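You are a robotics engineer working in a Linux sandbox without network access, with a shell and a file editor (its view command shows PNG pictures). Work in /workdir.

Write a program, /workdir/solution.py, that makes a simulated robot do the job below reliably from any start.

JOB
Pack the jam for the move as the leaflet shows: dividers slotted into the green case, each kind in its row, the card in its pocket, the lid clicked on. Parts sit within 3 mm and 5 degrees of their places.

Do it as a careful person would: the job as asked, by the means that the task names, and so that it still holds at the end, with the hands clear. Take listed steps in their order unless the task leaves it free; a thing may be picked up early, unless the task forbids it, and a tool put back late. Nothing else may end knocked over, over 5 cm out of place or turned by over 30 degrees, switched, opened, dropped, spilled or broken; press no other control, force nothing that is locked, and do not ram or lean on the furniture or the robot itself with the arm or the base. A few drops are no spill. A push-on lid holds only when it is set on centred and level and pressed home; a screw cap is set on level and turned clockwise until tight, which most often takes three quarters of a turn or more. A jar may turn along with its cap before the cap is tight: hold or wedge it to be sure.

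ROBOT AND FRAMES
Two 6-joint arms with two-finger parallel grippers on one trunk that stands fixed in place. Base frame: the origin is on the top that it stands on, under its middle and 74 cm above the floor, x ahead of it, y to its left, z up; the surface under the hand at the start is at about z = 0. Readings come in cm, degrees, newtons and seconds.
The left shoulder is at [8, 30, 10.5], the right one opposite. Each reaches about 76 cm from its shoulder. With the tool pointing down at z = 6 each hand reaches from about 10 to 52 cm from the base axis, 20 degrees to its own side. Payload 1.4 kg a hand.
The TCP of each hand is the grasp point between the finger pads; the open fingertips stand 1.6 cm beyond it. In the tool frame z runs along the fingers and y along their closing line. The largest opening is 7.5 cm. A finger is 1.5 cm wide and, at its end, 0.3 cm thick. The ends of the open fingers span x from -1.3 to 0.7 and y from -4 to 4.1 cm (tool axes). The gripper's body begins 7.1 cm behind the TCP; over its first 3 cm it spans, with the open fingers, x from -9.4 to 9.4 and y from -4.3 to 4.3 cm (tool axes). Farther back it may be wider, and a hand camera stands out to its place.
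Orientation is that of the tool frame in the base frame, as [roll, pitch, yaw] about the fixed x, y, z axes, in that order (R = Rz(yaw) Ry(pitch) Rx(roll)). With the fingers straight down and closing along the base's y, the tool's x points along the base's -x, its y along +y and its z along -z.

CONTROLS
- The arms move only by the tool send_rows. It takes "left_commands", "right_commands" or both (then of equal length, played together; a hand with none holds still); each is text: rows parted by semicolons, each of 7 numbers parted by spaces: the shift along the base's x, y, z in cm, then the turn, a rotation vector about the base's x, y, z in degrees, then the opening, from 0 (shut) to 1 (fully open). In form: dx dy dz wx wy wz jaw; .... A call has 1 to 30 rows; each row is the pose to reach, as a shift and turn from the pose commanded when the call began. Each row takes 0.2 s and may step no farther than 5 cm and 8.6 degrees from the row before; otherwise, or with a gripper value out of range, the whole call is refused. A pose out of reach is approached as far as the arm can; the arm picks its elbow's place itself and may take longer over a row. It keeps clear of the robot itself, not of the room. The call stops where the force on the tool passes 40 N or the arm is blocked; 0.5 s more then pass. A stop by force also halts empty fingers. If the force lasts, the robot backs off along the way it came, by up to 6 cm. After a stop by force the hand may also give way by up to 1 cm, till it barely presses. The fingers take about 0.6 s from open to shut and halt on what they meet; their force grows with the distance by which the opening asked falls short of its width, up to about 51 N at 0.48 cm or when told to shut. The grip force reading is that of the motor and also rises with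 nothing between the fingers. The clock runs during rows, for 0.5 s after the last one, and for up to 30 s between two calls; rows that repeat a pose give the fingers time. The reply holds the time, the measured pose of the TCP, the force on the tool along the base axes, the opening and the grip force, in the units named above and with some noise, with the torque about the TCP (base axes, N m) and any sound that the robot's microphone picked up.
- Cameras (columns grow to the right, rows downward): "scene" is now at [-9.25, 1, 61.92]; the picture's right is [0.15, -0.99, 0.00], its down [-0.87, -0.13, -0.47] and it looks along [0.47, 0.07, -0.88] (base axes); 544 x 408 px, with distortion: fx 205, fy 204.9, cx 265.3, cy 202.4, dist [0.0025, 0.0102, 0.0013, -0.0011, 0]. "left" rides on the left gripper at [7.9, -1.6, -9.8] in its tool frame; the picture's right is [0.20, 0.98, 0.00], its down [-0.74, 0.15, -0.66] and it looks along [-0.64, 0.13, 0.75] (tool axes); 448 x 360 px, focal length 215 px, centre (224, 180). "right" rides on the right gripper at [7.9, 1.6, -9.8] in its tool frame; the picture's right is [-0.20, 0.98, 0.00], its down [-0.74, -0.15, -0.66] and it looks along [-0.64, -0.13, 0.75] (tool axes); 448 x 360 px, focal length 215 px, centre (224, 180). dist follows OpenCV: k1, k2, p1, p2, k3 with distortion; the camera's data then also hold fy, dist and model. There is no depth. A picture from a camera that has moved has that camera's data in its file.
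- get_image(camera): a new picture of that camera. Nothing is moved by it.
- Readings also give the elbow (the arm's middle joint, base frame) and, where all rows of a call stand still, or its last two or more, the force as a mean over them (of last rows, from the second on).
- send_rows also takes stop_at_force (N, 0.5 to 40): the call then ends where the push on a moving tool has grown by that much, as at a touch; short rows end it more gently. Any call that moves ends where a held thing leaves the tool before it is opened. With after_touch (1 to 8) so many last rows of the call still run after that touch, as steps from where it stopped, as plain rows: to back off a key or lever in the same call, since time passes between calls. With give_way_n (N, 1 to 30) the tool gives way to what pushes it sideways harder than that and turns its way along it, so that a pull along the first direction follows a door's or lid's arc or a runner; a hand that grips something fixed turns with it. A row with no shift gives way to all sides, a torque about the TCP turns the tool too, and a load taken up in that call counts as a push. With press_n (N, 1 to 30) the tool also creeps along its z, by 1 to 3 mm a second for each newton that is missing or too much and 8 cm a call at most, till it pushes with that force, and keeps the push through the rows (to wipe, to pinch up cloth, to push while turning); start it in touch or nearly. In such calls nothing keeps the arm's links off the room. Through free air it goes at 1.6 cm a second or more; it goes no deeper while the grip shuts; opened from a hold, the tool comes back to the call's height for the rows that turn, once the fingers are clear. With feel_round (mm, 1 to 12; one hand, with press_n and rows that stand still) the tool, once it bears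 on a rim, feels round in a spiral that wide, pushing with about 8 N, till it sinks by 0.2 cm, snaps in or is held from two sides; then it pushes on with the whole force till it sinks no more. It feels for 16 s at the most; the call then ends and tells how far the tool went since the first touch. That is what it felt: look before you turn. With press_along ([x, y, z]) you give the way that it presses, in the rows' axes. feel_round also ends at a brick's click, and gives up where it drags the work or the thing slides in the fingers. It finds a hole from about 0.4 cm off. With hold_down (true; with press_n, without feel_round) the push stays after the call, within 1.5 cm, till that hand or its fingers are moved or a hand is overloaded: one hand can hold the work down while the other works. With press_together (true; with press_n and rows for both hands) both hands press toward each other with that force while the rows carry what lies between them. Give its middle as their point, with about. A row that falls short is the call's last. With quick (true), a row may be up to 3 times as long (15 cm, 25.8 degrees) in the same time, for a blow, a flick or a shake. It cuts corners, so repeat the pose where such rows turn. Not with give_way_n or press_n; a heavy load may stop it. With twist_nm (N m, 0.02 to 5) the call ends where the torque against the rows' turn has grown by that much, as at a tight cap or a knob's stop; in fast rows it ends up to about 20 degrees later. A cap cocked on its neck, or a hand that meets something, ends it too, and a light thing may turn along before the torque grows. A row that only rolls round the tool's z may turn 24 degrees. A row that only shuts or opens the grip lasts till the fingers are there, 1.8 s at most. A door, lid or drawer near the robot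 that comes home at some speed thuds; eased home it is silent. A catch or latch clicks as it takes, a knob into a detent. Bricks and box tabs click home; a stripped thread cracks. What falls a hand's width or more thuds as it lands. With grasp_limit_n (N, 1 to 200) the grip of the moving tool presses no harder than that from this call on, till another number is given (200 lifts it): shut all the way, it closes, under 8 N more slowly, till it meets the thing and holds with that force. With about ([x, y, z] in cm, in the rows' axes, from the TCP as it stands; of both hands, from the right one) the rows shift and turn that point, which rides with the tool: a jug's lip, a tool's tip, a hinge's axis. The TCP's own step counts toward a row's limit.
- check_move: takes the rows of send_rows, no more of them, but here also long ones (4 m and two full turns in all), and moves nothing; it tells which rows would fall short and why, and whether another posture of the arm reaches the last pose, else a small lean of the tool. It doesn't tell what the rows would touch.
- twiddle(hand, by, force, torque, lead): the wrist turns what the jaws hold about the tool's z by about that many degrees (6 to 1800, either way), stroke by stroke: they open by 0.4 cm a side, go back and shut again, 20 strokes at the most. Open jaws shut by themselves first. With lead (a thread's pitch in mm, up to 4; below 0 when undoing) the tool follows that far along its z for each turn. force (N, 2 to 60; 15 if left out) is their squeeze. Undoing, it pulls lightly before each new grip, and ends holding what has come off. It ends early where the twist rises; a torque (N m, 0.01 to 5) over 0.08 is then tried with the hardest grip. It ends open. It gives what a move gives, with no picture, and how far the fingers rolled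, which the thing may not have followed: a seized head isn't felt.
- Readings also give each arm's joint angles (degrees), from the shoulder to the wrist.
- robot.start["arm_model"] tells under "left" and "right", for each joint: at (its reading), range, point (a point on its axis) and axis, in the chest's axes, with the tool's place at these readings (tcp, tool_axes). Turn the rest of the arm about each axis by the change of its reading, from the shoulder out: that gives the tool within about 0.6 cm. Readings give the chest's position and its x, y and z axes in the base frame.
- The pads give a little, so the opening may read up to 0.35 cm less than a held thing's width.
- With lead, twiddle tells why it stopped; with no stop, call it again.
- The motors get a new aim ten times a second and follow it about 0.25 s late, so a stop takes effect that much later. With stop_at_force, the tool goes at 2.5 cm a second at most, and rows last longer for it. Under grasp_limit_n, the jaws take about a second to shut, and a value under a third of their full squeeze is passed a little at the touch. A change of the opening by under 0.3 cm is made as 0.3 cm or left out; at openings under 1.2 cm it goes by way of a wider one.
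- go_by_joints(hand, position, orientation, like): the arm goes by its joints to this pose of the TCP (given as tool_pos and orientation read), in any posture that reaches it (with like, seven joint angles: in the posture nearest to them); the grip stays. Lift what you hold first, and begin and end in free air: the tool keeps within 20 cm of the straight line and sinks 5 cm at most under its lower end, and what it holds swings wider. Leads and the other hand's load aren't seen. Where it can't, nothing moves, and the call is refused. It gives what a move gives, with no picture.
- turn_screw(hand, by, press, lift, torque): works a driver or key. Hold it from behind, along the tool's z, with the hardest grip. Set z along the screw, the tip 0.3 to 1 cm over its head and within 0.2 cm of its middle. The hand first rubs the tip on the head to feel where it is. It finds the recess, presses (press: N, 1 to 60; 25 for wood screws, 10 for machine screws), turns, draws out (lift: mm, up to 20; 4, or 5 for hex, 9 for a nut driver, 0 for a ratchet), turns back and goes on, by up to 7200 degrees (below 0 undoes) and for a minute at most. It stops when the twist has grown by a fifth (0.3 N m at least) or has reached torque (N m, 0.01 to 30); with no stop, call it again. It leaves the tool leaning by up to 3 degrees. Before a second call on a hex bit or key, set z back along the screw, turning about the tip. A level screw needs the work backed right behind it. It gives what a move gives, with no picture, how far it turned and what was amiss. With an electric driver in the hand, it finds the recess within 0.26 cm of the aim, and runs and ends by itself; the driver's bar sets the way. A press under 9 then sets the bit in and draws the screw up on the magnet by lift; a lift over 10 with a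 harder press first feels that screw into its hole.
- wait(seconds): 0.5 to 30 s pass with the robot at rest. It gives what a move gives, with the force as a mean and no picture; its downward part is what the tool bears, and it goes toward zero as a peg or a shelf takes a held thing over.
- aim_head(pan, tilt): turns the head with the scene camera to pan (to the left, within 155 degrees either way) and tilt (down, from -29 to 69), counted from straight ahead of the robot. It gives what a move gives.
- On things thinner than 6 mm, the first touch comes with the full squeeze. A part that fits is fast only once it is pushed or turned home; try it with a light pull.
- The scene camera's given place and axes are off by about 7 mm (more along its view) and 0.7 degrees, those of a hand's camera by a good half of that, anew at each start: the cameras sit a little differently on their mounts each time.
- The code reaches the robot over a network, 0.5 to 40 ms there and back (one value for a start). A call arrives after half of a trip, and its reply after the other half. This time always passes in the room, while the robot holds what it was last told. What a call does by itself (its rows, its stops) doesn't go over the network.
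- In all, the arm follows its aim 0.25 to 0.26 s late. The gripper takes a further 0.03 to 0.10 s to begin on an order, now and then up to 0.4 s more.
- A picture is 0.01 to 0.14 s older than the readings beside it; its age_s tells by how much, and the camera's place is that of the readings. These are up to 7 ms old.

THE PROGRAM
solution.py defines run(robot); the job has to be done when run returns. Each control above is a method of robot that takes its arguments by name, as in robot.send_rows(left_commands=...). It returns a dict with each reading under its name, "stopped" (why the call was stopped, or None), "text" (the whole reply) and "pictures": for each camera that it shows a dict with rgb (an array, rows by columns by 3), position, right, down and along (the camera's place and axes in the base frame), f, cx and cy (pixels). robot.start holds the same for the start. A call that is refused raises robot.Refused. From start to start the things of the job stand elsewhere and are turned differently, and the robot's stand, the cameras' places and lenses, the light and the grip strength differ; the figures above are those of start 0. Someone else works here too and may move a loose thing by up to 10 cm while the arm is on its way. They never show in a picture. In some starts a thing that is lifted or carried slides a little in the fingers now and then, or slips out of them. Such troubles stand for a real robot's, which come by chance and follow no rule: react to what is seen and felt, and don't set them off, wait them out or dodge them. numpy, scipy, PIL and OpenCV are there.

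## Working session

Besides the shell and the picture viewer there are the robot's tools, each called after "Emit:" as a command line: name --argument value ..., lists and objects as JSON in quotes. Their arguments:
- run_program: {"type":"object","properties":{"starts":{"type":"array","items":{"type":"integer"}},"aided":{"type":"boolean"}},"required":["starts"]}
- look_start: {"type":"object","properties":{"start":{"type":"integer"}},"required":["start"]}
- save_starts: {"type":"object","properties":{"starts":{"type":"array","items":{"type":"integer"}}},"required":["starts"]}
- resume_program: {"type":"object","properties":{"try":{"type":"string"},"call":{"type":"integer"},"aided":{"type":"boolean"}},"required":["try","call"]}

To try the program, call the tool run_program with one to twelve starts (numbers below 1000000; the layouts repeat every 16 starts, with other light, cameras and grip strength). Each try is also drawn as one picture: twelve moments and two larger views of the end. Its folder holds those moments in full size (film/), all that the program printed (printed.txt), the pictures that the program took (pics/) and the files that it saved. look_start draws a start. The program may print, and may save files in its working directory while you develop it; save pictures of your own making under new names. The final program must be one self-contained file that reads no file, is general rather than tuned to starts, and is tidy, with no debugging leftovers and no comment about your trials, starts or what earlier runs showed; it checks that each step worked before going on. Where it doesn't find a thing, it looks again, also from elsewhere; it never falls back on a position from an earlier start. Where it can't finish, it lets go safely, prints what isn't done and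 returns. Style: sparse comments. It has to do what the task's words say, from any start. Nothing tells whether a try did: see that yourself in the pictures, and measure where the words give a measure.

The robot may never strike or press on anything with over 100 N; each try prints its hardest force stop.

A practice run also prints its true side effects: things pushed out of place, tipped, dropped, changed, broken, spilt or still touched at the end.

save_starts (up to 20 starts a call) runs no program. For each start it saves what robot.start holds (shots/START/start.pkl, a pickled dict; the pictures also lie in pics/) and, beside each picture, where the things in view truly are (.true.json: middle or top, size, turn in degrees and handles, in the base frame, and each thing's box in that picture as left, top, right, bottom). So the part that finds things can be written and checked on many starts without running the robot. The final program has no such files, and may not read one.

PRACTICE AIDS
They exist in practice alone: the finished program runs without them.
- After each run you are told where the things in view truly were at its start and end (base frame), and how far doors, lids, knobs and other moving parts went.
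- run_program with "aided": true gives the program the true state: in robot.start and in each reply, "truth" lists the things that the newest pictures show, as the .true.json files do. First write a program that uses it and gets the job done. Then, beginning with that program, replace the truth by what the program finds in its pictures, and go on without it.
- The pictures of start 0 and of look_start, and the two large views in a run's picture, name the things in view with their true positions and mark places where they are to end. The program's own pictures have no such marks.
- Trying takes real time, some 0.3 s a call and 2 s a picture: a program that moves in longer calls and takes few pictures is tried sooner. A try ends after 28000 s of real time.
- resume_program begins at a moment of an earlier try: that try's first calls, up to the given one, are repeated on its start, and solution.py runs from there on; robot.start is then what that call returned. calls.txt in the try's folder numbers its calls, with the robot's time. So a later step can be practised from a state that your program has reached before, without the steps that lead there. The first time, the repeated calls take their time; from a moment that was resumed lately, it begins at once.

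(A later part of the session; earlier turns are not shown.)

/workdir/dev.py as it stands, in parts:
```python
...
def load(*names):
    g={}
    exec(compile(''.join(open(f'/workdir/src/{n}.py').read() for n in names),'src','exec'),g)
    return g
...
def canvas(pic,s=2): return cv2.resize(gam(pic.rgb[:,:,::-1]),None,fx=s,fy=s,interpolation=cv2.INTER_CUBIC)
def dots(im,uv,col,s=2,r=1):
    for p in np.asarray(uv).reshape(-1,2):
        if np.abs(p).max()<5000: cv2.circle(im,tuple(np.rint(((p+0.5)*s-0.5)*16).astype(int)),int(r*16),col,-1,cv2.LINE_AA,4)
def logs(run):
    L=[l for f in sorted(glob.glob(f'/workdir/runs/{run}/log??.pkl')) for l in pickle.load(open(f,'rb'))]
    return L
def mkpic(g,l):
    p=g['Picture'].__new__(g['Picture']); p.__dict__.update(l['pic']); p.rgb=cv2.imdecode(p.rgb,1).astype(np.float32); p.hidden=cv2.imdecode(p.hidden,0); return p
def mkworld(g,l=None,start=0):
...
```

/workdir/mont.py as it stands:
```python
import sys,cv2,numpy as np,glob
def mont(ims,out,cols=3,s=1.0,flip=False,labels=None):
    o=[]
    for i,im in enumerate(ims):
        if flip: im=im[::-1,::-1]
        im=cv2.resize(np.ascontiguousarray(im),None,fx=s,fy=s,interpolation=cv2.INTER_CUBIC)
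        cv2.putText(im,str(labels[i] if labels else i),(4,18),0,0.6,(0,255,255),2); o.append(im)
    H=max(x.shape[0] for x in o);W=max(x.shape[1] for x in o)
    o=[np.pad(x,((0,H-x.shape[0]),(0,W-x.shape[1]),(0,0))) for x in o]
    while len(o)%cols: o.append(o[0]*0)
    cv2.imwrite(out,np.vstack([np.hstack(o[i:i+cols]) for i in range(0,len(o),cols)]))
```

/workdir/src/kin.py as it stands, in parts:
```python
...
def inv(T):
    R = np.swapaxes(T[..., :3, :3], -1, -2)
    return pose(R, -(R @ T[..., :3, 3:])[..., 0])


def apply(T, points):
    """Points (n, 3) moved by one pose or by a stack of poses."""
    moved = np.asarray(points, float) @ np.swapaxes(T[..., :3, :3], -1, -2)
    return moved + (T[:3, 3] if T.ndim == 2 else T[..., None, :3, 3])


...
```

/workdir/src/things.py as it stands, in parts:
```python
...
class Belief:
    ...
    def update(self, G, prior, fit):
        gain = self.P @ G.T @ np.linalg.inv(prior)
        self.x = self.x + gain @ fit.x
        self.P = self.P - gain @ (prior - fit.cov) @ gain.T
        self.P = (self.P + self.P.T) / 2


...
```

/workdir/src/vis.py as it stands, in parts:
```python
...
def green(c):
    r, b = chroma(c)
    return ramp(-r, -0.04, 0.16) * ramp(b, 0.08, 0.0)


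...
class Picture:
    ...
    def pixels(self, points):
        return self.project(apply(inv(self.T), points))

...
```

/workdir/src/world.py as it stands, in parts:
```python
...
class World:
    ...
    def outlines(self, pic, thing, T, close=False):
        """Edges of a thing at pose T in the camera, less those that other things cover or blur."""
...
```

Emit:
run_program --starts '[6,9,2]' --aided true

```text
start 6: the program ran to its end; ended at 694 s after 544 calls; force stops 0; side effects: none; picture: runs/018_start6/film.png
truly, at the start (base frame, cm): jam case middle [21.6, 2.7, 2.6], turned -1.0 degrees; white divider middle [31.2, -12.9, 3.0], turned 158.0 degrees; blue divider middle [28.9, -18.4, 3.0], turned 158.0 degrees; white divider middle [30.0, -15.6, 3.0], turned 158.0 degrees; blue divider middle [27.7, -21.2, 3.0], turned 158.0 degrees; fragile card middle [26.6, -24.0, 4.2], turned 158.0 degrees; cherry jam jar middle [53.7, 48.6, 3.4], turned 113.0 degrees; cherry jam jar middle [30.9, 23.9, 3.4], turned 53.0 degrees; cherry jam jar middle [37.6, -2.5, 3.4], turned 7.0 degrees; peach jam jar middle [16.1, 47.3, 3.4], turned 14.0 degrees; peach jam jar middle [35.8, 11.4, 3.4], turned -11.0 degrees; peach jam jar middle [24.5, 47.5, 3.4], turned -55.0 degrees; fig jam jar middle [45.8, 14.1, 3.4], turned -169.0 degrees; fig jam jar middle [16.1, 23.0, 3.4], turned -130.0 degrees; fig jam jar middle [42.3, 34.7, 3.4], turned 3.0 degrees; clear lid middle [39.6, -44.9, 2.8], turned 150.0 degrees
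truly, at the end (base frame, cm): jam case middle [21.6, 2.7, 2.6], turned -1.0 degrees; white divider middle [21.6, 6.2, 2.6], turned 179.0 degrees; blue divider middle [24.6, 3.2, 2.6], turned -91.0 degrees; white divider middle [21.5, 0.3, 2.6], turned 179.0 degrees; blue divider middle [18.6, 3.3, 2.6], turned -91.0 degrees; fragile card middle [21.5, -7.0, 3.8], turned 179.0 degrees; cherry jam jar middle [21.7, 9.3, 3.8], turned 38.0 degrees; cherry jam jar middle [15.7, 9.5, 3.8], turned 24.0 degrees; cherry jam jar middle [27.5, 9.1, 3.8], turned 9.0 degrees; peach jam jar middle [27.6, 3.3, 3.8], turned -104.0 degrees; peach jam jar middle [21.7, 3.4, 3.8], turned -24.0 degrees; peach jam jar middle [15.8, 3.3, 3.8], turned -158.0 degrees; fig jam jar middle [27.4, -2.6, 3.8], turned 147.0 degrees; fig jam jar middle [21.7, -2.6, 3.8], turned -159.0 degrees; fig jam jar middle [15.8, -2.6, 3.8], turned -85.0 degrees; clear lid middle [36.8, -27.6, 3.9], turned 138.0 degrees
SURVEY [ 41.  -3. -56. -72.]  1.3/-2 1.4/-2 1.0/-1 1.9/ 1.6/ 2.6/ 2.1/ 2.1/ 2.1/ 1.7/ 2.4/ 1.8/ leaflet [51.5  4.5] [[61.9, 2.0]]
TROUBLE 499 the case is not where it was
SURVEY [ 41.  -3. -56. -72.]  4.3/-2 0.5/-0 4.3/-2 1.4/ 4.4/ 1.6/ 4.2/ 1.7/ 1.6/ 1.8/ 4.1/ 1.6/ leaflet [51.5  4.5] [[61.9, 2.0]]
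TROUBLE 511 the case is not where it was
SURVEY [ 41.  -3. -56. -72.]  1.1/-2 0.5/-0 1.2/-2 1.3/ 1.1/ 1.2/ 1.0/ 1.1/ 1.1/ 1.0/ 0.9/ 1.1/ leaflet [51.5  4.5] [[61.9, 2.0]]
TROUBLE 523 the case is not where it was
SURVEY [ 41.  -3. -56. -72.]  6.5/4 0.6/0 6.2/4 0.4/ 6.0/ 1.0/ 6.5/ 0.7/ 1.3/ 1.6/ 7.0/ 1.4/ leaflet [51.5  4.5] [[61.9, 2.0]]
TROUBLE 535 the case is not where it was
STOP 537 stopped in row 17 (right hand): the held thing left the tool; the commanded pose is now the measured one
drop from [ 35.96 -29.59  11.4 ]
DROP 537 right lid [ 35.98 -29.63   0.  ] pad [ 36.04 -29.66  15.9 ]
GIVE UP the lid slipped out of the fingers
FINAL  w8 b6 w8 b8 f7 cj10 cj23 cj11 pj14 pj13 pj14 fj10 fj19 fj22 c3459/7

END t=694/1099

start 9: the program ran to its end; ended at 1013 s after 712 calls; force stops 0; side effects: jam lid is still touched; picture: runs/018_start9/film.png
truly, at the start (base frame, cm): jam case middle [36.2, 22.2, 2.6], turned -179.0 degrees; white divider middle [32.3, 6.7, 3.0], turned 179.0 degrees; blue divider middle [32.2, 0.7, 3.0], turned 179.0 degrees; white divider middle [32.3, 3.7, 3.0], turned 179.0 degrees; blue divider middle [32.2, -2.3, 3.0], turned 179.0 degrees; fragile card middle [32.1, -5.3, 4.2], turned 179.0 degrees; cherry jam jar middle [6.7, 51.1, 3.4], turned -83.0 degrees; cherry jam jar middle [21.9, 49.2, 3.4], turned -166.0 degrees; cherry jam jar middle [29.2, 38.7, 3.4], turned 117.0 degrees; peach jam jar middle [19.8, 61.2, 3.4], turned 120.0 degrees; peach jam jar middle [21.6, 24.6, 3.4], turned -96.0 degrees; peach jam jar middle [52.2, 51.1, 3.4], turned 56.0 degrees; fig jam jar middle [41.7, 39.2, 3.4], turned -94.0 degrees; fig jam jar middle [34.6, 47.5, 3.4], turned 158.0 degrees; fig jam jar middle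 [33.0, 57.9, 3.4], turned -118.0 degrees; clear lid middle [44.7, -22.8, 2.8], turned -47.0 degrees
truly, at the end (base frame, cm): jam case middle [36.2, 22.2, 2.6], turned -179.0 degrees; white divider middle [36.3, 18.7, 2.6], turned -179.0 degrees; blue divider middle [33.3, 21.6, 2.6], turned 91.0 degrees; white divider middle [36.2, 24.6, 2.6], turned -179.0 degrees; blue divider middle [39.2, 21.6, 2.6], turned 91.0 degrees; fragile card middle [35.9, 31.8, 3.8], turned -179.0 degrees; cherry jam jar middle [42.2, 15.8, 3.8], turned 159.0 degrees; cherry jam jar middle [30.2, 15.7, 3.8], turned 106.0 degrees; cherry jam jar middle [36.3, 15.8, 3.8], turned 59.0 degrees; peach jam jar middle [30.3, 21.4, 3.8], turned 2.0 degrees; peach jam jar middle [36.2, 21.6, 3.8], turned -153.0 degrees; peach jam jar middle [42.1, 21.8, 3.8], turned -16.0 degrees; fig jam jar middle [41.9, 27.7, 3.8], turned -63.0 degrees; fig jam jar middle [30.0, 27.4, 3.8], turned 175.0 degrees; fig jam jar middle [36.2, 27.6, 3.8], turned 155.0 degrees; clear lid middle [15.4, -12.8, 5.5], turned 120.0 degrees
[50.5 22. ] [[60.8, 21.5]]
SURVEY [ 10. -60. -75.  -8.]  0.8/-1 -- 0.8/-1 0.9/ 0.7/ 0.6/ 0.9/ 0.8/ 0.8/ 1.0/ 0.8/ 1.0/ leaflet [50.5 22. ] [[60.8, 21.5]]
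TROUBLE 632 the lid is not found
SURVEY [ 10. -60. -75.  -8.]  0.8/-1 -- 0.8/-1 0.9/ 0.7/ 0.6/ 0.9/ 0.8/ 0.8/ 1.0/ 0.8/ 1.0/ leaflet [50.5 22. ] [[60.8, 21.5]]
SURVEY [ 10. -60. -75.  -8.]  0.8/-1 -- 0.8/-1 0.9/ 0.7/ 0.6/ 0.9/ 0.8/ 0.8/ 1.0/ 0.8/ 1.0/ leaflet [50.5 22. ] [[60.8, 21.5]]
SURVEY [ 10. -60. -75.  -8.]  0.8/-1 -- 0.8/-1 0.9/ 0.7/ 0.6/ 0.9/ 0.8/ 0.8/ 1.0/ 0.8/ 1.0/ leaflet [50.5 22. ] [[60.8, 21.5]]
TROUBLE 656 the lid is not found
SURVEY [ 10. -60. -75.  -8.]  0.8/-1 -- 0.8/-1 0.9/ 0.7/ 0.6/ 0.9/ 0.8/ 0.8/ 1.0/ 0.8/ 1.0/ leaflet [50.5 22. ] [[60.8, 21.5]]
SURVEY [ 10. -60. -75.  -8.]  0.8/-1 -- 0.8/-1 0.9/ 0.7/ 0.6/ 0.9/ 0.8/ 0.8/ 1.0/ 0.8/ 1.0/ leaflet [50.5 22. ] [[60.8, 21.5]]
SURVEY [ 10. -60. -75.  -8.]  0.8/-1 -- 0.8/-1 0.9/ 0.7/ 0.6/ 0.9/ 0.8/ 0.8/ 1.0/ 0.8/ 1.0/ leaflet [50.5 22. ] [[60.8, 21.5]]
TROUBLE 680 the lid is not found
SURVEY [ 10. -60. -75.  -8.]  0.8/-1 -- 0.8/-1 0.9/ 0.7/ 0.6/ 0.9/ 0.8/ 0.8/ 1.0/ 0.8/ 1.0/ leaflet [50.5 22. ] [[60.8, 21.5]]
SURVEY [ 10. -60. -75.  -8.]  0.8/-1 -- 0.8/-1 0.9/ 0.7/ 0.6/ 0.9/ 0.8/ 0.8/ 1.0/ 0.8/ 1.0/ leaflet [50.5 22. ] [[60.8, 21.5]]
SURVEY [ 10. -60. -75.  -8.]  0.8/-1 -- 0.8/-1 0.9/ 0.7/ 0.6/ 0.9/ 0.8/ 0.8/ 1.0/ 0.8/ 1.0/ leaflet [50.5 22. ] [[60.8, 21.5]]
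GIVE UP the lid is not found
FINAL  w6 b6 w6 b7 f16 cj1 cj24 cj10 pj10 pj1 pj10 fj14 fj21 fj14 c4024/17

END t=1013/1588

start 2: the program ran to its end; ended at 641 s after 523 calls; force stops 0; side effects: none; picture: runs/018_start2/film.png
truly, at the start (base frame, cm): jam case middle [37.5, -16.7, 2.6], turned 13.0 degrees; white divider middle [34.5, -33.7, 3.0], turned -166.0 degrees; blue divider middle [36.0, -39.5, 3.0], turned -166.0 degrees; white divider middle [35.3, -36.6, 3.0], turned -166.0 degrees; blue divider middle [36.8, -42.4, 3.0], turned -166.0 degrees; fragile card middle [37.5, -45.3, 4.2], turned -166.0 degrees; cherry jam jar middle [21.6, 24.3, 3.4], turned 51.0 degrees; cherry jam jar middle [18.8, -10.5, 3.4], turned -86.0 degrees; cherry jam jar middle [35.5, 7.9, 3.4], turned -13.0 degrees; peach jam jar middle [8.7, 5.9, 3.4], turned 17.0 degrees; peach jam jar middle [59.4, 9.5, 3.4], turned -24.0 degrees; peach jam jar middle [18.1, 0.9, 3.4], turned -10.0 degrees; fig jam jar middle [37.1, -0.2, 3.4], turned -88.0 degrees; fig jam jar middle [30.7, 31.1, 3.4], turned 121.0 degrees; fig jam jar middle [38.9, 17.2, 3.4], turned 42.0 degrees; clear lid middle [33.6, -62.6, 2.8], turned 9.0 degrees
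truly, at the end (base frame, cm): jam case middle [37.5, -16.7, 2.6], turned 13.0 degrees; white divider middle [36.7, -13.3, 2.6], turned -167.0 degrees; blue divider middle [40.2, -15.5, 2.6], turned -77.0 degrees; white divider middle [38.1, -19.0, 2.6], turned -166.0 degrees; blue divider middle [34.5, -16.8, 2.6], turned -77.0 degrees; fragile card middle [39.7, -26.1, 3.8], turned -166.0 degrees; cherry jam jar middle [41.8, -9.0, 3.8], turned 4.0 degrees; cherry jam jar middle [30.2, -11.8, 3.8], turned -103.0 degrees; cherry jam jar middle [35.8, -10.5, 3.8], turned -45.0 degrees; peach jam jar middle [37.3, -16.1, 3.8], turned 0.0 degrees; peach jam jar middle [43.1, -14.7, 3.8], turned -55.0 degrees; peach jam jar middle [31.6, -17.6, 3.8], turned -26.0 degrees; fig jam jar middle [33.0, -23.1, 3.8], turned -165.0 degrees; fig jam jar middle [30.7, 31.1, 3.4], turned 121.0 degrees; fig jam jar middle [44.3, -20.5, 3.8], turned -5.0 degrees; clear lid middle [33.6, -62.6, 2.8], turned 9.0 degrees
SURVEY [  1.  -8. -70. -73.]  0.9/0 1.4/0 1.2/-1 0.9/ 0.8/ 0.9/ 0.7/ 0.6/ 1.4/ 0.9/ 0.8/ 0.8/ leaflet [ 52.5 -19.5] []
SURVEY [  1.  -8. -70. -73.]  0.9/-0 1.4/0 0.9/-0 0.9/ 0.8/ 1.0/ 0.8/ 0.8/ 1.4/ 1.0/ 1.1/ 1.0/ leaflet [ 52.5 -19.5] []
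RELAY 5.4 left peach jar [18. -9.  0.] (np.int64(21), np.int64(10))
FINAL  w6 b6 w7 b2 f5 cj4 cj14 cj27 pj7 pj9 pj16 fj11 fj5344 fj15 c4684
File "solution.py", line 1710, in g
    r = f(*a, **k)
  File "solution.py", line 1570, in bring
    self.look_around()
    ~~~~~~~~~~~~~~~~^^
  File "solution.py", line 1710, in g
    r = f(*a, **k)
  File "solution.py", line 1618, in look_around
    self.survey(pictures)
    ~~~~~~~~~~~^^^^^^^^^^
  File "solution.py", line 1711, in g
    if after: after(r, *a, **k)
              ~~~~~^^^^^^^^^^^^
  File "solution.py", line 1779, in report
    if t: out += ' %.1f/%s' % (norm(truth_pose(t)[:2, 3] - th.xy), '%.0f' % wrap(t['yaw'] - heading(th.T), 360 if th is w.case else 180) if 'jar' not in th.name else th.fallen * 'F') if th.known else ' --'
                                                                                                                                                                      ~~~~~~~~~~^~~~~
TypeError: can't multiply sequence by non-int of type 'numpy.bool'


END t=641/1001
```

```bash
cd /workdir; sed -i "s/else th.fallen \* 'F')/else int(th.fallen) * 'F')/" src/dbg.py; grep -n "PLAN.*lid" runs/018_start6/debug.txt; sed -n '/PLAN.*lid/,$p' runs/018_start6/debug.txt | cut -c1-170 | head -50; grep -E "SEEK" runs/018_start9/debug.txt | head -8
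```

```text
419:PLAN 1.2 right lid (np.int64(1), np.int64(4)) t=572/913
PLAN 1.2 right lid (np.int64(1), np.int64(4)) t=572/913
  487 see lid [ 0.07  0.03  0.21 -0.32 -1.01  0.09] [-0.21 -0.6  -0.48] 0.83/120
  489 see lid [ 0.   -0.05  0.16 -0.12 -0.63 -0.1 ] [0.01 0.11 0.13] 0.87/117
  settle 0.09 lift 0.77 [0. 0. 0.]
  492 see lid [-0.03 -0.04  0.12  0.15 -0.3  -0.19] [-0.02  0.12  0.22] 0.85/108
  settle 0.08 lift 0.52 [0. 0. 0.]
  496 refit lid [-0.04 -0.04 -0.11 -0.14 -0.08 -0.03] 0.61/65 z 7.88 | true [ 18.83 -47.88  10.9 ] err [0.81 0.08 0.22] yaw 0.7 tilt 0.0/0.1
  496 refit lid [ 0.44 -0.03  0.25 -0.02  2.77  0.02] 0.25/27 z 7.88 | true [ 18.83 -47.88  10.9 ] err [0.81 0.08 0.22] yaw 0.7 tilt 0.0/0.1
  496 refit lid [ 0.55 -0.04 -0.12 -0.14  6.65 -0.06] 0.64/68 z 7.88 | true [ 18.83 -47.88  10.9 ] err [0.81 0.08 0.22] yaw 0.7 tilt 0.0/0.1
  496 refit lid [ 0.56 -0.04 -0.13 -0.14 -0.21 -0.02] 0.62/66 z 7.88 | true [ 18.83 -47.88  10.9 ] err [0.81 0.08 0.22] yaw 0.7 tilt 0.0/0.1
  496 refit lid [ 0.55 -0.04 -0.11 -0.14 -7.03 -0.03] 0.62/66 z 7.88 | true [ 18.83 -47.88  10.9 ] err [0.81 0.08 0.22] yaw 0.7 tilt 0.0/0.1
  496 refit lid [ 0.36  0.01 -0.15  0.01 -1.57 -0.02] 0.15/17 z 7.88 | true [ 18.83 -47.88  10.9 ] err [0.81 0.08 0.22] yaw 0.7 tilt 0.0/0.1
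  496 refit lid [ 0.04 -0.03  0.38 -0.03  2.15  0.01] 0.11/12 z 7.88 | true [ 18.83 -47.88  10.9 ] err [0.81 0.08 0.22] yaw 0.7 tilt 0.0/0.1
  496 refit lid [ 0.3  -0.04  0.44 -0.06  5.9  -0.04] 0.51/56 z 7.88 | true [ 18.83 -47.88  10.9 ] err [0.81 0.08 0.22] yaw 0.7 tilt 0.0/0.1
  496 refit lid [ 0.56 -0.04  0.47 -0.12 -0.21 -0.03] 0.63/67 z 7.88 | true [ 18.83 -47.88  10.9 ] err [0.81 0.08 0.22] yaw 0.7 tilt 0.0/0.1
  496 refit lid [ 0.56 -0.04  0.48 -0.12 -7.03 -0.01] 0.60/64 z 7.88 | true [ 18.83 -47.88  10.9 ] err [0.81 0.08 0.22] yaw 0.7 tilt 0.0/0.1
  496 refit lid [ 0.4  -0.02  0.03 -0.01 -0.11  0.01] 0.18/21 z 7.88 | true [ 18.83 -47.88  10.9 ] err [0.81 0.08 0.22] yaw 0.7 tilt 0.0/0.1
  496 refit lid [-0.06 -0.04  0.08 -0.03  1.88  0.04] 0.19/20 z 7.88 | true [ 18.83 -47.88  10.9 ] err [0.81 0.08 0.22] yaw 0.7 tilt 0.0/0.1
  496 refit lid [-0.03 -0.04 -0.12 -0.13  6.6  -0.06] 0.64/68 z 7.88 | true [ 18.83 -47.88  10.9 ] err [0.81 0.08 0.22] yaw 0.7 tilt 0.0/0.1
  496 refit lid [-0.03 -0.04 -0.12 -0.12 -0.14 -0.03] 0.61/65 z 7.88 | true [ 18.83 -47.88  10.9 ] err [0.81 0.08 0.22] yaw 0.7 tilt 0.0/0.1
  496 refit lid [-0.03 -0.04 -0.12 -0.13 -7.07 -0.02] 0.60/64 z 7.88 | true [ 18.83 -47.88  10.9 ] err [0.81 0.08 0.22] yaw 0.7 tilt 0.0/0.1
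  496 refit lid [-0.2   0.01 -0.18  0.02 -2.11 -0.01] 0.18/19 z 7.88 | true [ 18.83 -47.88  10.9 ] err [0.81 0.08 0.22] yaw 0.7 tilt 0.0/0.1
  496 refit lid [-0.11 -0.    0.16  0.01  1.69 -0.  ] 0.10/11 z 7.88 | true [ 18.83 -47.88  10.9 ] err [0.81 0.08 0.22] yaw 0.7 tilt 0.0/0.1
  496 refit lid [-0.03 -0.04  0.47 -0.11  6.7  -0.04] 0.61/65 z 7.88 | true [ 18.83 -47.88  10.9 ] err [0.81 0.08 0.22] yaw 0.7 tilt 0.0/0.1
  496 refit lid [-0.03 -0.04  0.47 -0.11 -0.15 -0.02] 0.60/64 z 7.88 | true [ 18.83 -47.88  10.9 ] err [0.81 0.08 0.22] yaw 0.7 tilt 0.0/0.1
  496 refit lid [-0.03 -0.04  0.47 -0.12 -7.11 -0.01] 0.63/67 z 7.88 | true [ 18.83 -47.88  10.9 ] err [0.81 0.08 0.22] yaw 0.7 tilt 0.0/0.1
  496 refit lid [-0.07 -0.02  0.05 -0.01 -0.73  0.01] 0.21/24 z 7.88 | true [ 18.83 -47.88  10.9 ] err [0.81 0.08 0.22] yaw 0.7 tilt 0.0/0.1
  496 refit lid [-0.62 -0.04  0.01 -0.01  3.28  0.02] 0.17/19 z 7.88 | true [ 18.83 -47.88  10.9 ] err [0.81 0.08 0.22] yaw 0.7 tilt 0.0/0.1
  496 refit lid [-0.62 -0.04 -0.13 -0.11  6.72 -0.04] 0.62/66 z 7.88 | true [ 18.83 -47.88  10.9 ] err [0.81 0.08 0.22] yaw 0.7 tilt 0.0/0.1
  496 refit lid [-0.62 -0.04 -0.13 -0.11 -0.13 -0.01] 0.61/65 z 7.88 | true [ 18.83 -47.88  10.9 ] err [0.81 0.08 0.22] yaw 0.7 tilt 0.0/0.1
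  496 refit lid [-0.63 -0.04 -0.12 -0.12 -7.05 -0.01] 0.62/66 z 7.88 | true [ 18.83 -47.88  10.9 ] err [0.81 0.08 0.22] yaw 0.7 tilt 0.0/0.1
  496 refit lid [-0.12  0.02  0.25  0.03 -3.77 -0.01] 0.14/14 z 7.88 | true [ 18.83 -47.88  10.9 ] err [0.81 0.08 0.22] yaw 0.7 tilt 0.0/0.1
  496 refit lid [-0.35 -0.    0.09  0.    2.72  0.01] 0.08/10 z 7.88 | true [ 18.83 -47.88  10.9 ] err [0.81 0.08 0.22] yaw 0.7 tilt 0.0/0.1
  496 refit lid [-0.61 -0.05  0.44 -0.09  6.32 -0.01] 0.60/64 z 7.88 | true [ 18.83 -47.88  10.9 ] err [0.81 0.08 0.22] yaw 0.7 tilt 0.0/0.1
  496 refit lid [-0.62 -0.04  0.47 -0.1  -0.14 -0.02] 0.61/65 z 7.88 | true [ 18.83 -47.88  10.9 ] err [0.81 0.08 0.22] yaw 0.7 tilt 0.0/0.1
  496 refit lid [-0.62 -0.04  0.47 -0.11 -7.1  -0.01] 0.64/68 z 7.88 | true [ 18.83 -47.88  10.9 ] err [0.81 0.08 0.22] yaw 0.7 tilt 0.0/0.1
  496 refit lid [-0.12 -0.02 -0.03 -0.   -1.29  0.02] 0.12/13 z 7.88 | true [ 18.83 -47.88  10.9 ] err [0.81 0.08 0.22] yaw 0.7 tilt 0.0/0.1
 PUT 496 width 1.57
  499 see case [-0.   -0.04 -0.04 -0.22  0.05 -0.  ] [-0.    0.03  0.  ] 0.32/21
  499 see case [ 0.    0.   -0.02 -0.02  0.   -0.  ] [0.1  0.16 0.08] 0.33/22
TROUBLE 499 the case is not where it was
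 CKPT 499
 SEEK case 0.38 True False [17.32  3.47  0.91]
SURVEY [ 41.  -3. -56. -72.]  4.3/-2 0.5/-0 4.3/-2 1.4/ 4.4/ 1.6/ 4.2/ 1.7/ 1.6/ 1.8/ 4.1/ 1.6/ leaflet [51.5  4.5] [[61.9, 2.0]]
 CKPT 508
 PUT 508 width 1.54
  511 see case [-0.   -0.01 -0.   -0.03  0.01 -0.01] [-0.01  0.31  0.6 ] 0.23/15
  511 see case [-0.01 -0.   -0.05 -0.04  0.05  0.  ] [2.03 0.34 0.69] 0.29/25
TROUBLE 511 the case is not where it was
 CKPT 511
 SEEK case 0.93 True False [37.28 22.06  1.16]
 SEEK rack 0.41 True False [32.27  1.14  0.55]
 SEEK lid 0.77 True False [ 45.29 -22.18 133.92]
 SEEK lid 0.52 True False [ 16.99 -13.41 130.24]
 SEEK lid 0.45 False False [ 16.99 -13.41 130.24]
 SEEK lid 0.45 False False [ 16.99 -13.41 130.24]
 SEEK lid 0.45 False False [ 16.99 -13.41 130.24]
 SEEK lid 0.45 False False [ 16.99 -13.41 130.24]
```

View /workdir/runs/018_start9/film.png

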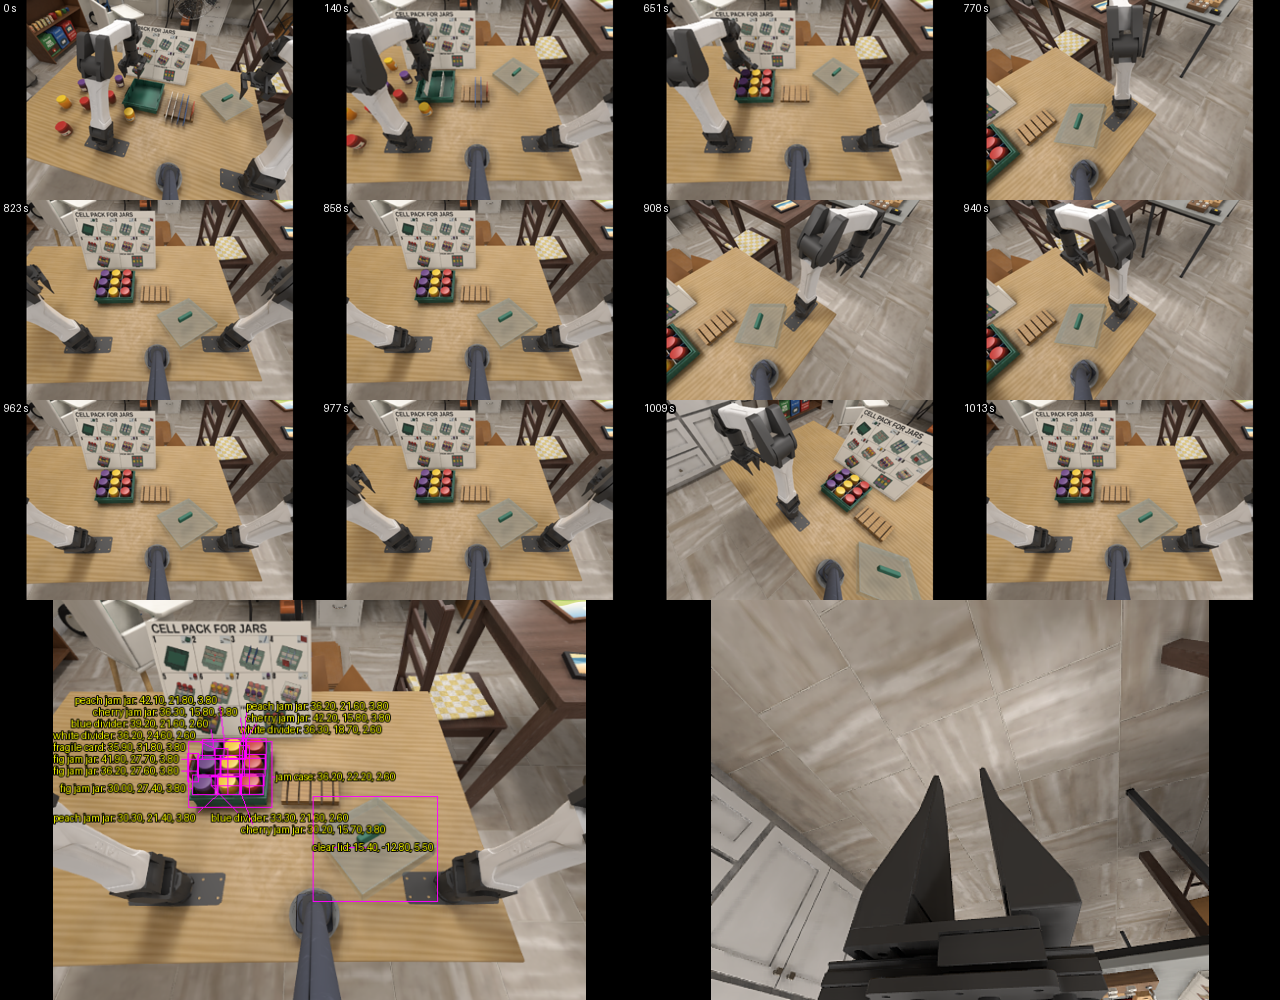

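```bash
cd /workdir && sed -n '/RELAY.*lid/,$p' runs/018_start9/debug.txt | grep -v "refit lid" | cut -c1-170 | head -24; cat > t24.py <<'E'
from dev import *
g=load('kin','vis','things','arm','world','survey','job','dbg'); globals().update(g)
L=[l for l in logs('018_start9') if l['tag']=='scene']
ims=[]
for l in (L[-3],L[-2]):
    p=mkpic(g,l); w=mkworld(g,l); a=w.arms[0 if l is L[-3] else 1]; print(a.chain.base)
    s=6; im=canvas(p,s)
    for z,c in ((0,(0,255,255)),):
        for x in range(-6,19,3):
            for y in range(-15,16,3):
                P=np.array([x,a.chain.base[1]+y,z]); dots(im,p.pixels(P),(255,0,255) if (x==6 or y==0) else c,s,2)
    u,v=(p.pixels(a.chain.base)*s).astype(int); ims.append(np.pad(im,((400,400),(400,400),(0,0)))[v+400-300:v+400+260,u+400-330:u+400+330])
mont(ims,'v/a.png',2,1)
E
python t24.py
```

```text
RELAY 1.8 right lid [ 15. -12.   0.] (np.int64(1), np.int64(3))
  549 see lid [ 0.27  0.1   0.65  0.25 -0.04  0.26] [-0.36 -0.27  0.55] 0.95/138
  551 see lid [ 0.04 -0.07  0.12 -0.1   0.07 -0.12] [0.01 0.12 0.15] 0.95/127
  settle 0.07 lift 0.10 [0. 0. 0.]
  554 see lid [-0.02 -0.04  0.05  0.13 -0.08 -0.06] [0.01 0.05 0.03] 0.96/122
  settle 0.11 lift -1.47 [0. 0. 0.]
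 PUT 557 width 1.56
  settle 1.90 lift -22.97 [-0.3 -0.3 -0.3]
 CKPT 566
PLAN 0.9 left lid (np.int64(1), np.int64(4)) t=702/1113
  572 see lid [-0.11 -0.   -0.    0.03  0.06 -0.13] [ 0.26  0.02 -0.3 ] 0.12/18
  572 see lid [-0.04  0.01 -0.    0.06  0.04 -0.04] [ 1.14 -1.34 -0.25] 0.16/23
TROUBLE 572 the lid is not where it was
 CKPT 572
 SEEK lid 0.52 True False [ 16.99 -13.41 130.24]
SURVEY [ 10. -60. -75.  -8.]  0.8/-1 2.0/-11 0.8/-1 0.9/ 0.7/ 0.6/ 0.9/ 0.8/ 0.8/ 1.0/ 0.8/ 1.0/ leaflet [50.5 22. ] [[60.8, 21.5]]
 CKPT 580
PLAN 1.0 left lid (np.int64(1), np.int64(5)) t=731/1151
  584 see lid [ 0.    0.03 -0.01  0.14  0.04  0.01] [ 0.12 -1.14 -0.01] 0.08/12
  584 see lid [-0.02  0.01 -0.    0.07  0.02 -0.03] [ 0.62 -1.49  2.23] 0.10/15
TROUBLE 584 the lid is not where it was
 CKPT 584
 SEEK lid 0.45 False False [ 16.99 -13.41 130.24]
SURVEY [ 10. -60. -75.  -8.]  0.8/-1 -- 0.8/-1 0.9/ 0.7/ 0.6/ 0.9/ 0.8/ 0.8/ 1.0/ 0.8/ 1.0/ leaflet [50.5 22. ] [[60.8, 21.5]]
[ 6. 30.  0.]
[  6. -30.   0.]
```

View /workdir/v/a.png

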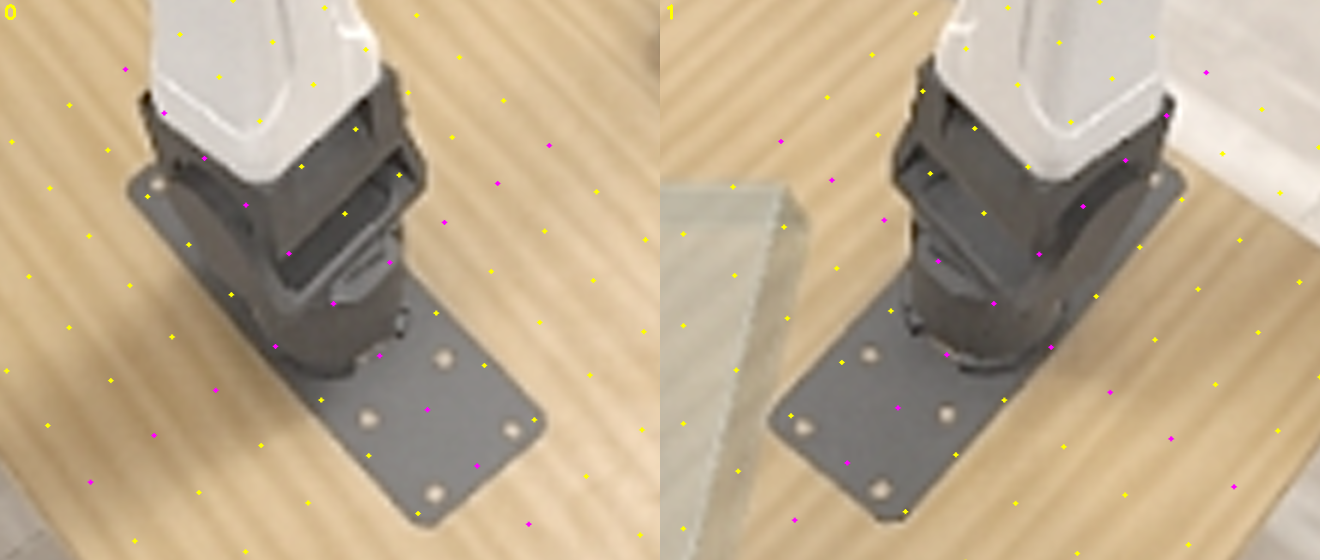

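```bash
cd /workdir && cat > t24.py <<'E'
from dev import *
g=load('kin','vis','things','arm','world','survey','job','dbg'); globals().update(g)
L=logs('018_start9')
ims=[]
for l in [[l for l in L if l['tag']=='scene'][-2]]:
    p=mkpic(g,l); s=4; im=canvas(p,s)
    for x in range(-6,28,3):
        for y in range(-27,10,3):
            dots(im,p.pixels(np.array([x,y,0])),(255,0,255) if (x==0 or y==0) else (0,255,255),s,1.5)
    u,v=(p.pixels(np.array([10,-10,0]))*s).astype(int); ims.append(np.pad(im,((400,400),(400,400),(0,0)))[v+400-260:v+400+240,u+400-300:u+400+300])
for n in (572,):
    l=[l for l in L if l['n']==n][0]; ims.append(canvas(mkpic(g,l),1.39)[:,:600])
mont(ims,'v/a.png',2,1)
print(pickle.load(open('shots/9/start.pkl','rb')).keys())
import json
for st in range(16):
    t=json.load(open(glob.glob(f'shots/{st}/pics/*scene*.true.json')[0])); t=t if isinstance(t,list) else t['things']
    print(st,[(x['name'][:5],x['centre'][:2]) for x in t if np.hypot(*x['centre'][:2])<19 or (x['name'] in('clear lid','jam case') and np.hypot(*x['centre'][:2])<27)],end='; ')
E
python t24.py
```

```text
dict_keys(['stopped', 'text', 'clock', 'left_tool_pos', 'left_orientation', 'left_force', 'left_ft_torque', 'left_width', 'left_gripper_force', 'left_joint angles', 'left_elbow', 'right_tool_pos', 'right_orientation', 'right_force', 'right_ft_torque', 'right_width', 'right_gripper_force', 'right_joint angles', 'right_elbow', 'chest position', 'chest axes', 'head pan, tilt', 'pictures', 'arm_model'])
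0 [('fig j', [0.3, 18.0]), ('fig j', [10.9, 9.5])]; 1 [('peach', [8.3, 12.3])]; 2 [('peach', [8.7, 5.9]), ('peach', [18.1, 0.9])]; 3 [('fig j', [5.8, 8.4])]; 4 [('cherr', [16.0, 2.6]), ('peach', [9.3, 11.7])]; 5 [('peach', [9.0, 11.8])]; 6 [('jam c', [21.6, 2.7])]; 7 [('cherr', [12.0, -8.1]), ('peach', [14.9, 11.1])]; 8 [('fig j', [15.8, -1.0])]; 9 []; 10 []; 11 [('fig j', [10.1, -3.3])]; 12 []; 13 [('jam c', [23.0, 1.8])]; 14 []; 15 [('cherr', [17.5, 2.9])]; 
```

View /workdir/v/a.png

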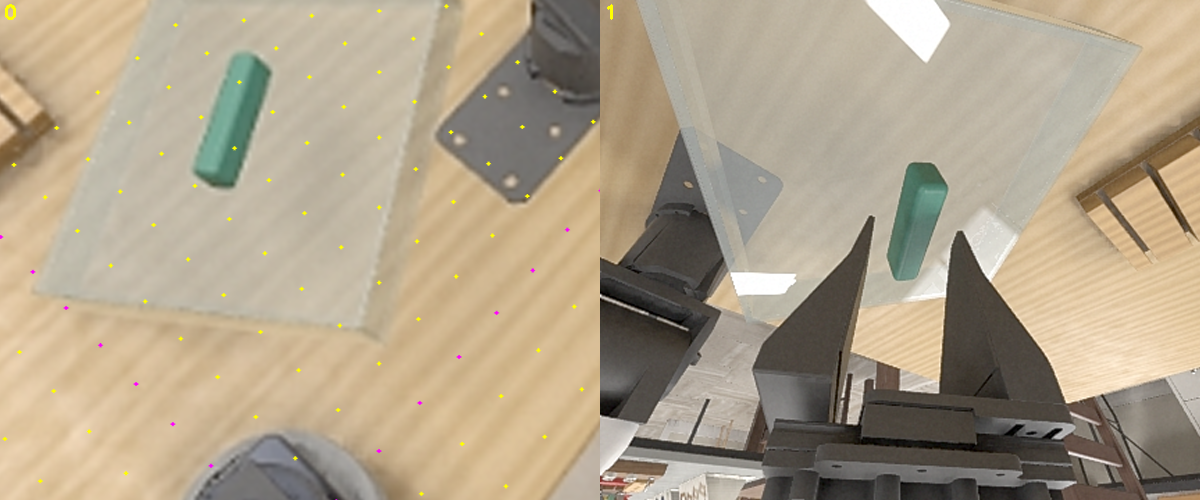

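```bash
cd /workdir && cat > t25.py <<'E'
from dev import *
g=load('kin','vis','things','arm','world','survey','job','dbg'); globals().update(g)
ims=[];lab=[]
for a in sys.argv[1:]:
    r,n=a.split(':'); l=min(logs(r),key=lambda l:abs(l['n']-int(n))); w=mkworld(g,l); p=mkpic(g,l); s=1.4
    im=canvas(p,s); k=cv2.resize(np.dstack([green(p.rgb)*255]*3).astype(np.uint8),None,fx=s,fy=s)
    for th,c in ((w.case,(255,0,255)),(w.lid,(0,255,255))):
        for key,P,N in w.outlines(p,th,inv(p.T)@th.T,True): dots(im,p.pixels(apply(th.T,P)),c,s,1.2); dots(k,p.pixels(apply(th.T,P)),c,s,1.2)
    ims+=[im[:410,:627],k[:410,:627]]; lab+=[a,'']
mont(ims,'v/a.png',2,1,labels=lab)
E
python t25.py 018_start6:499 018_start6:507
```

```text
(no output)
```

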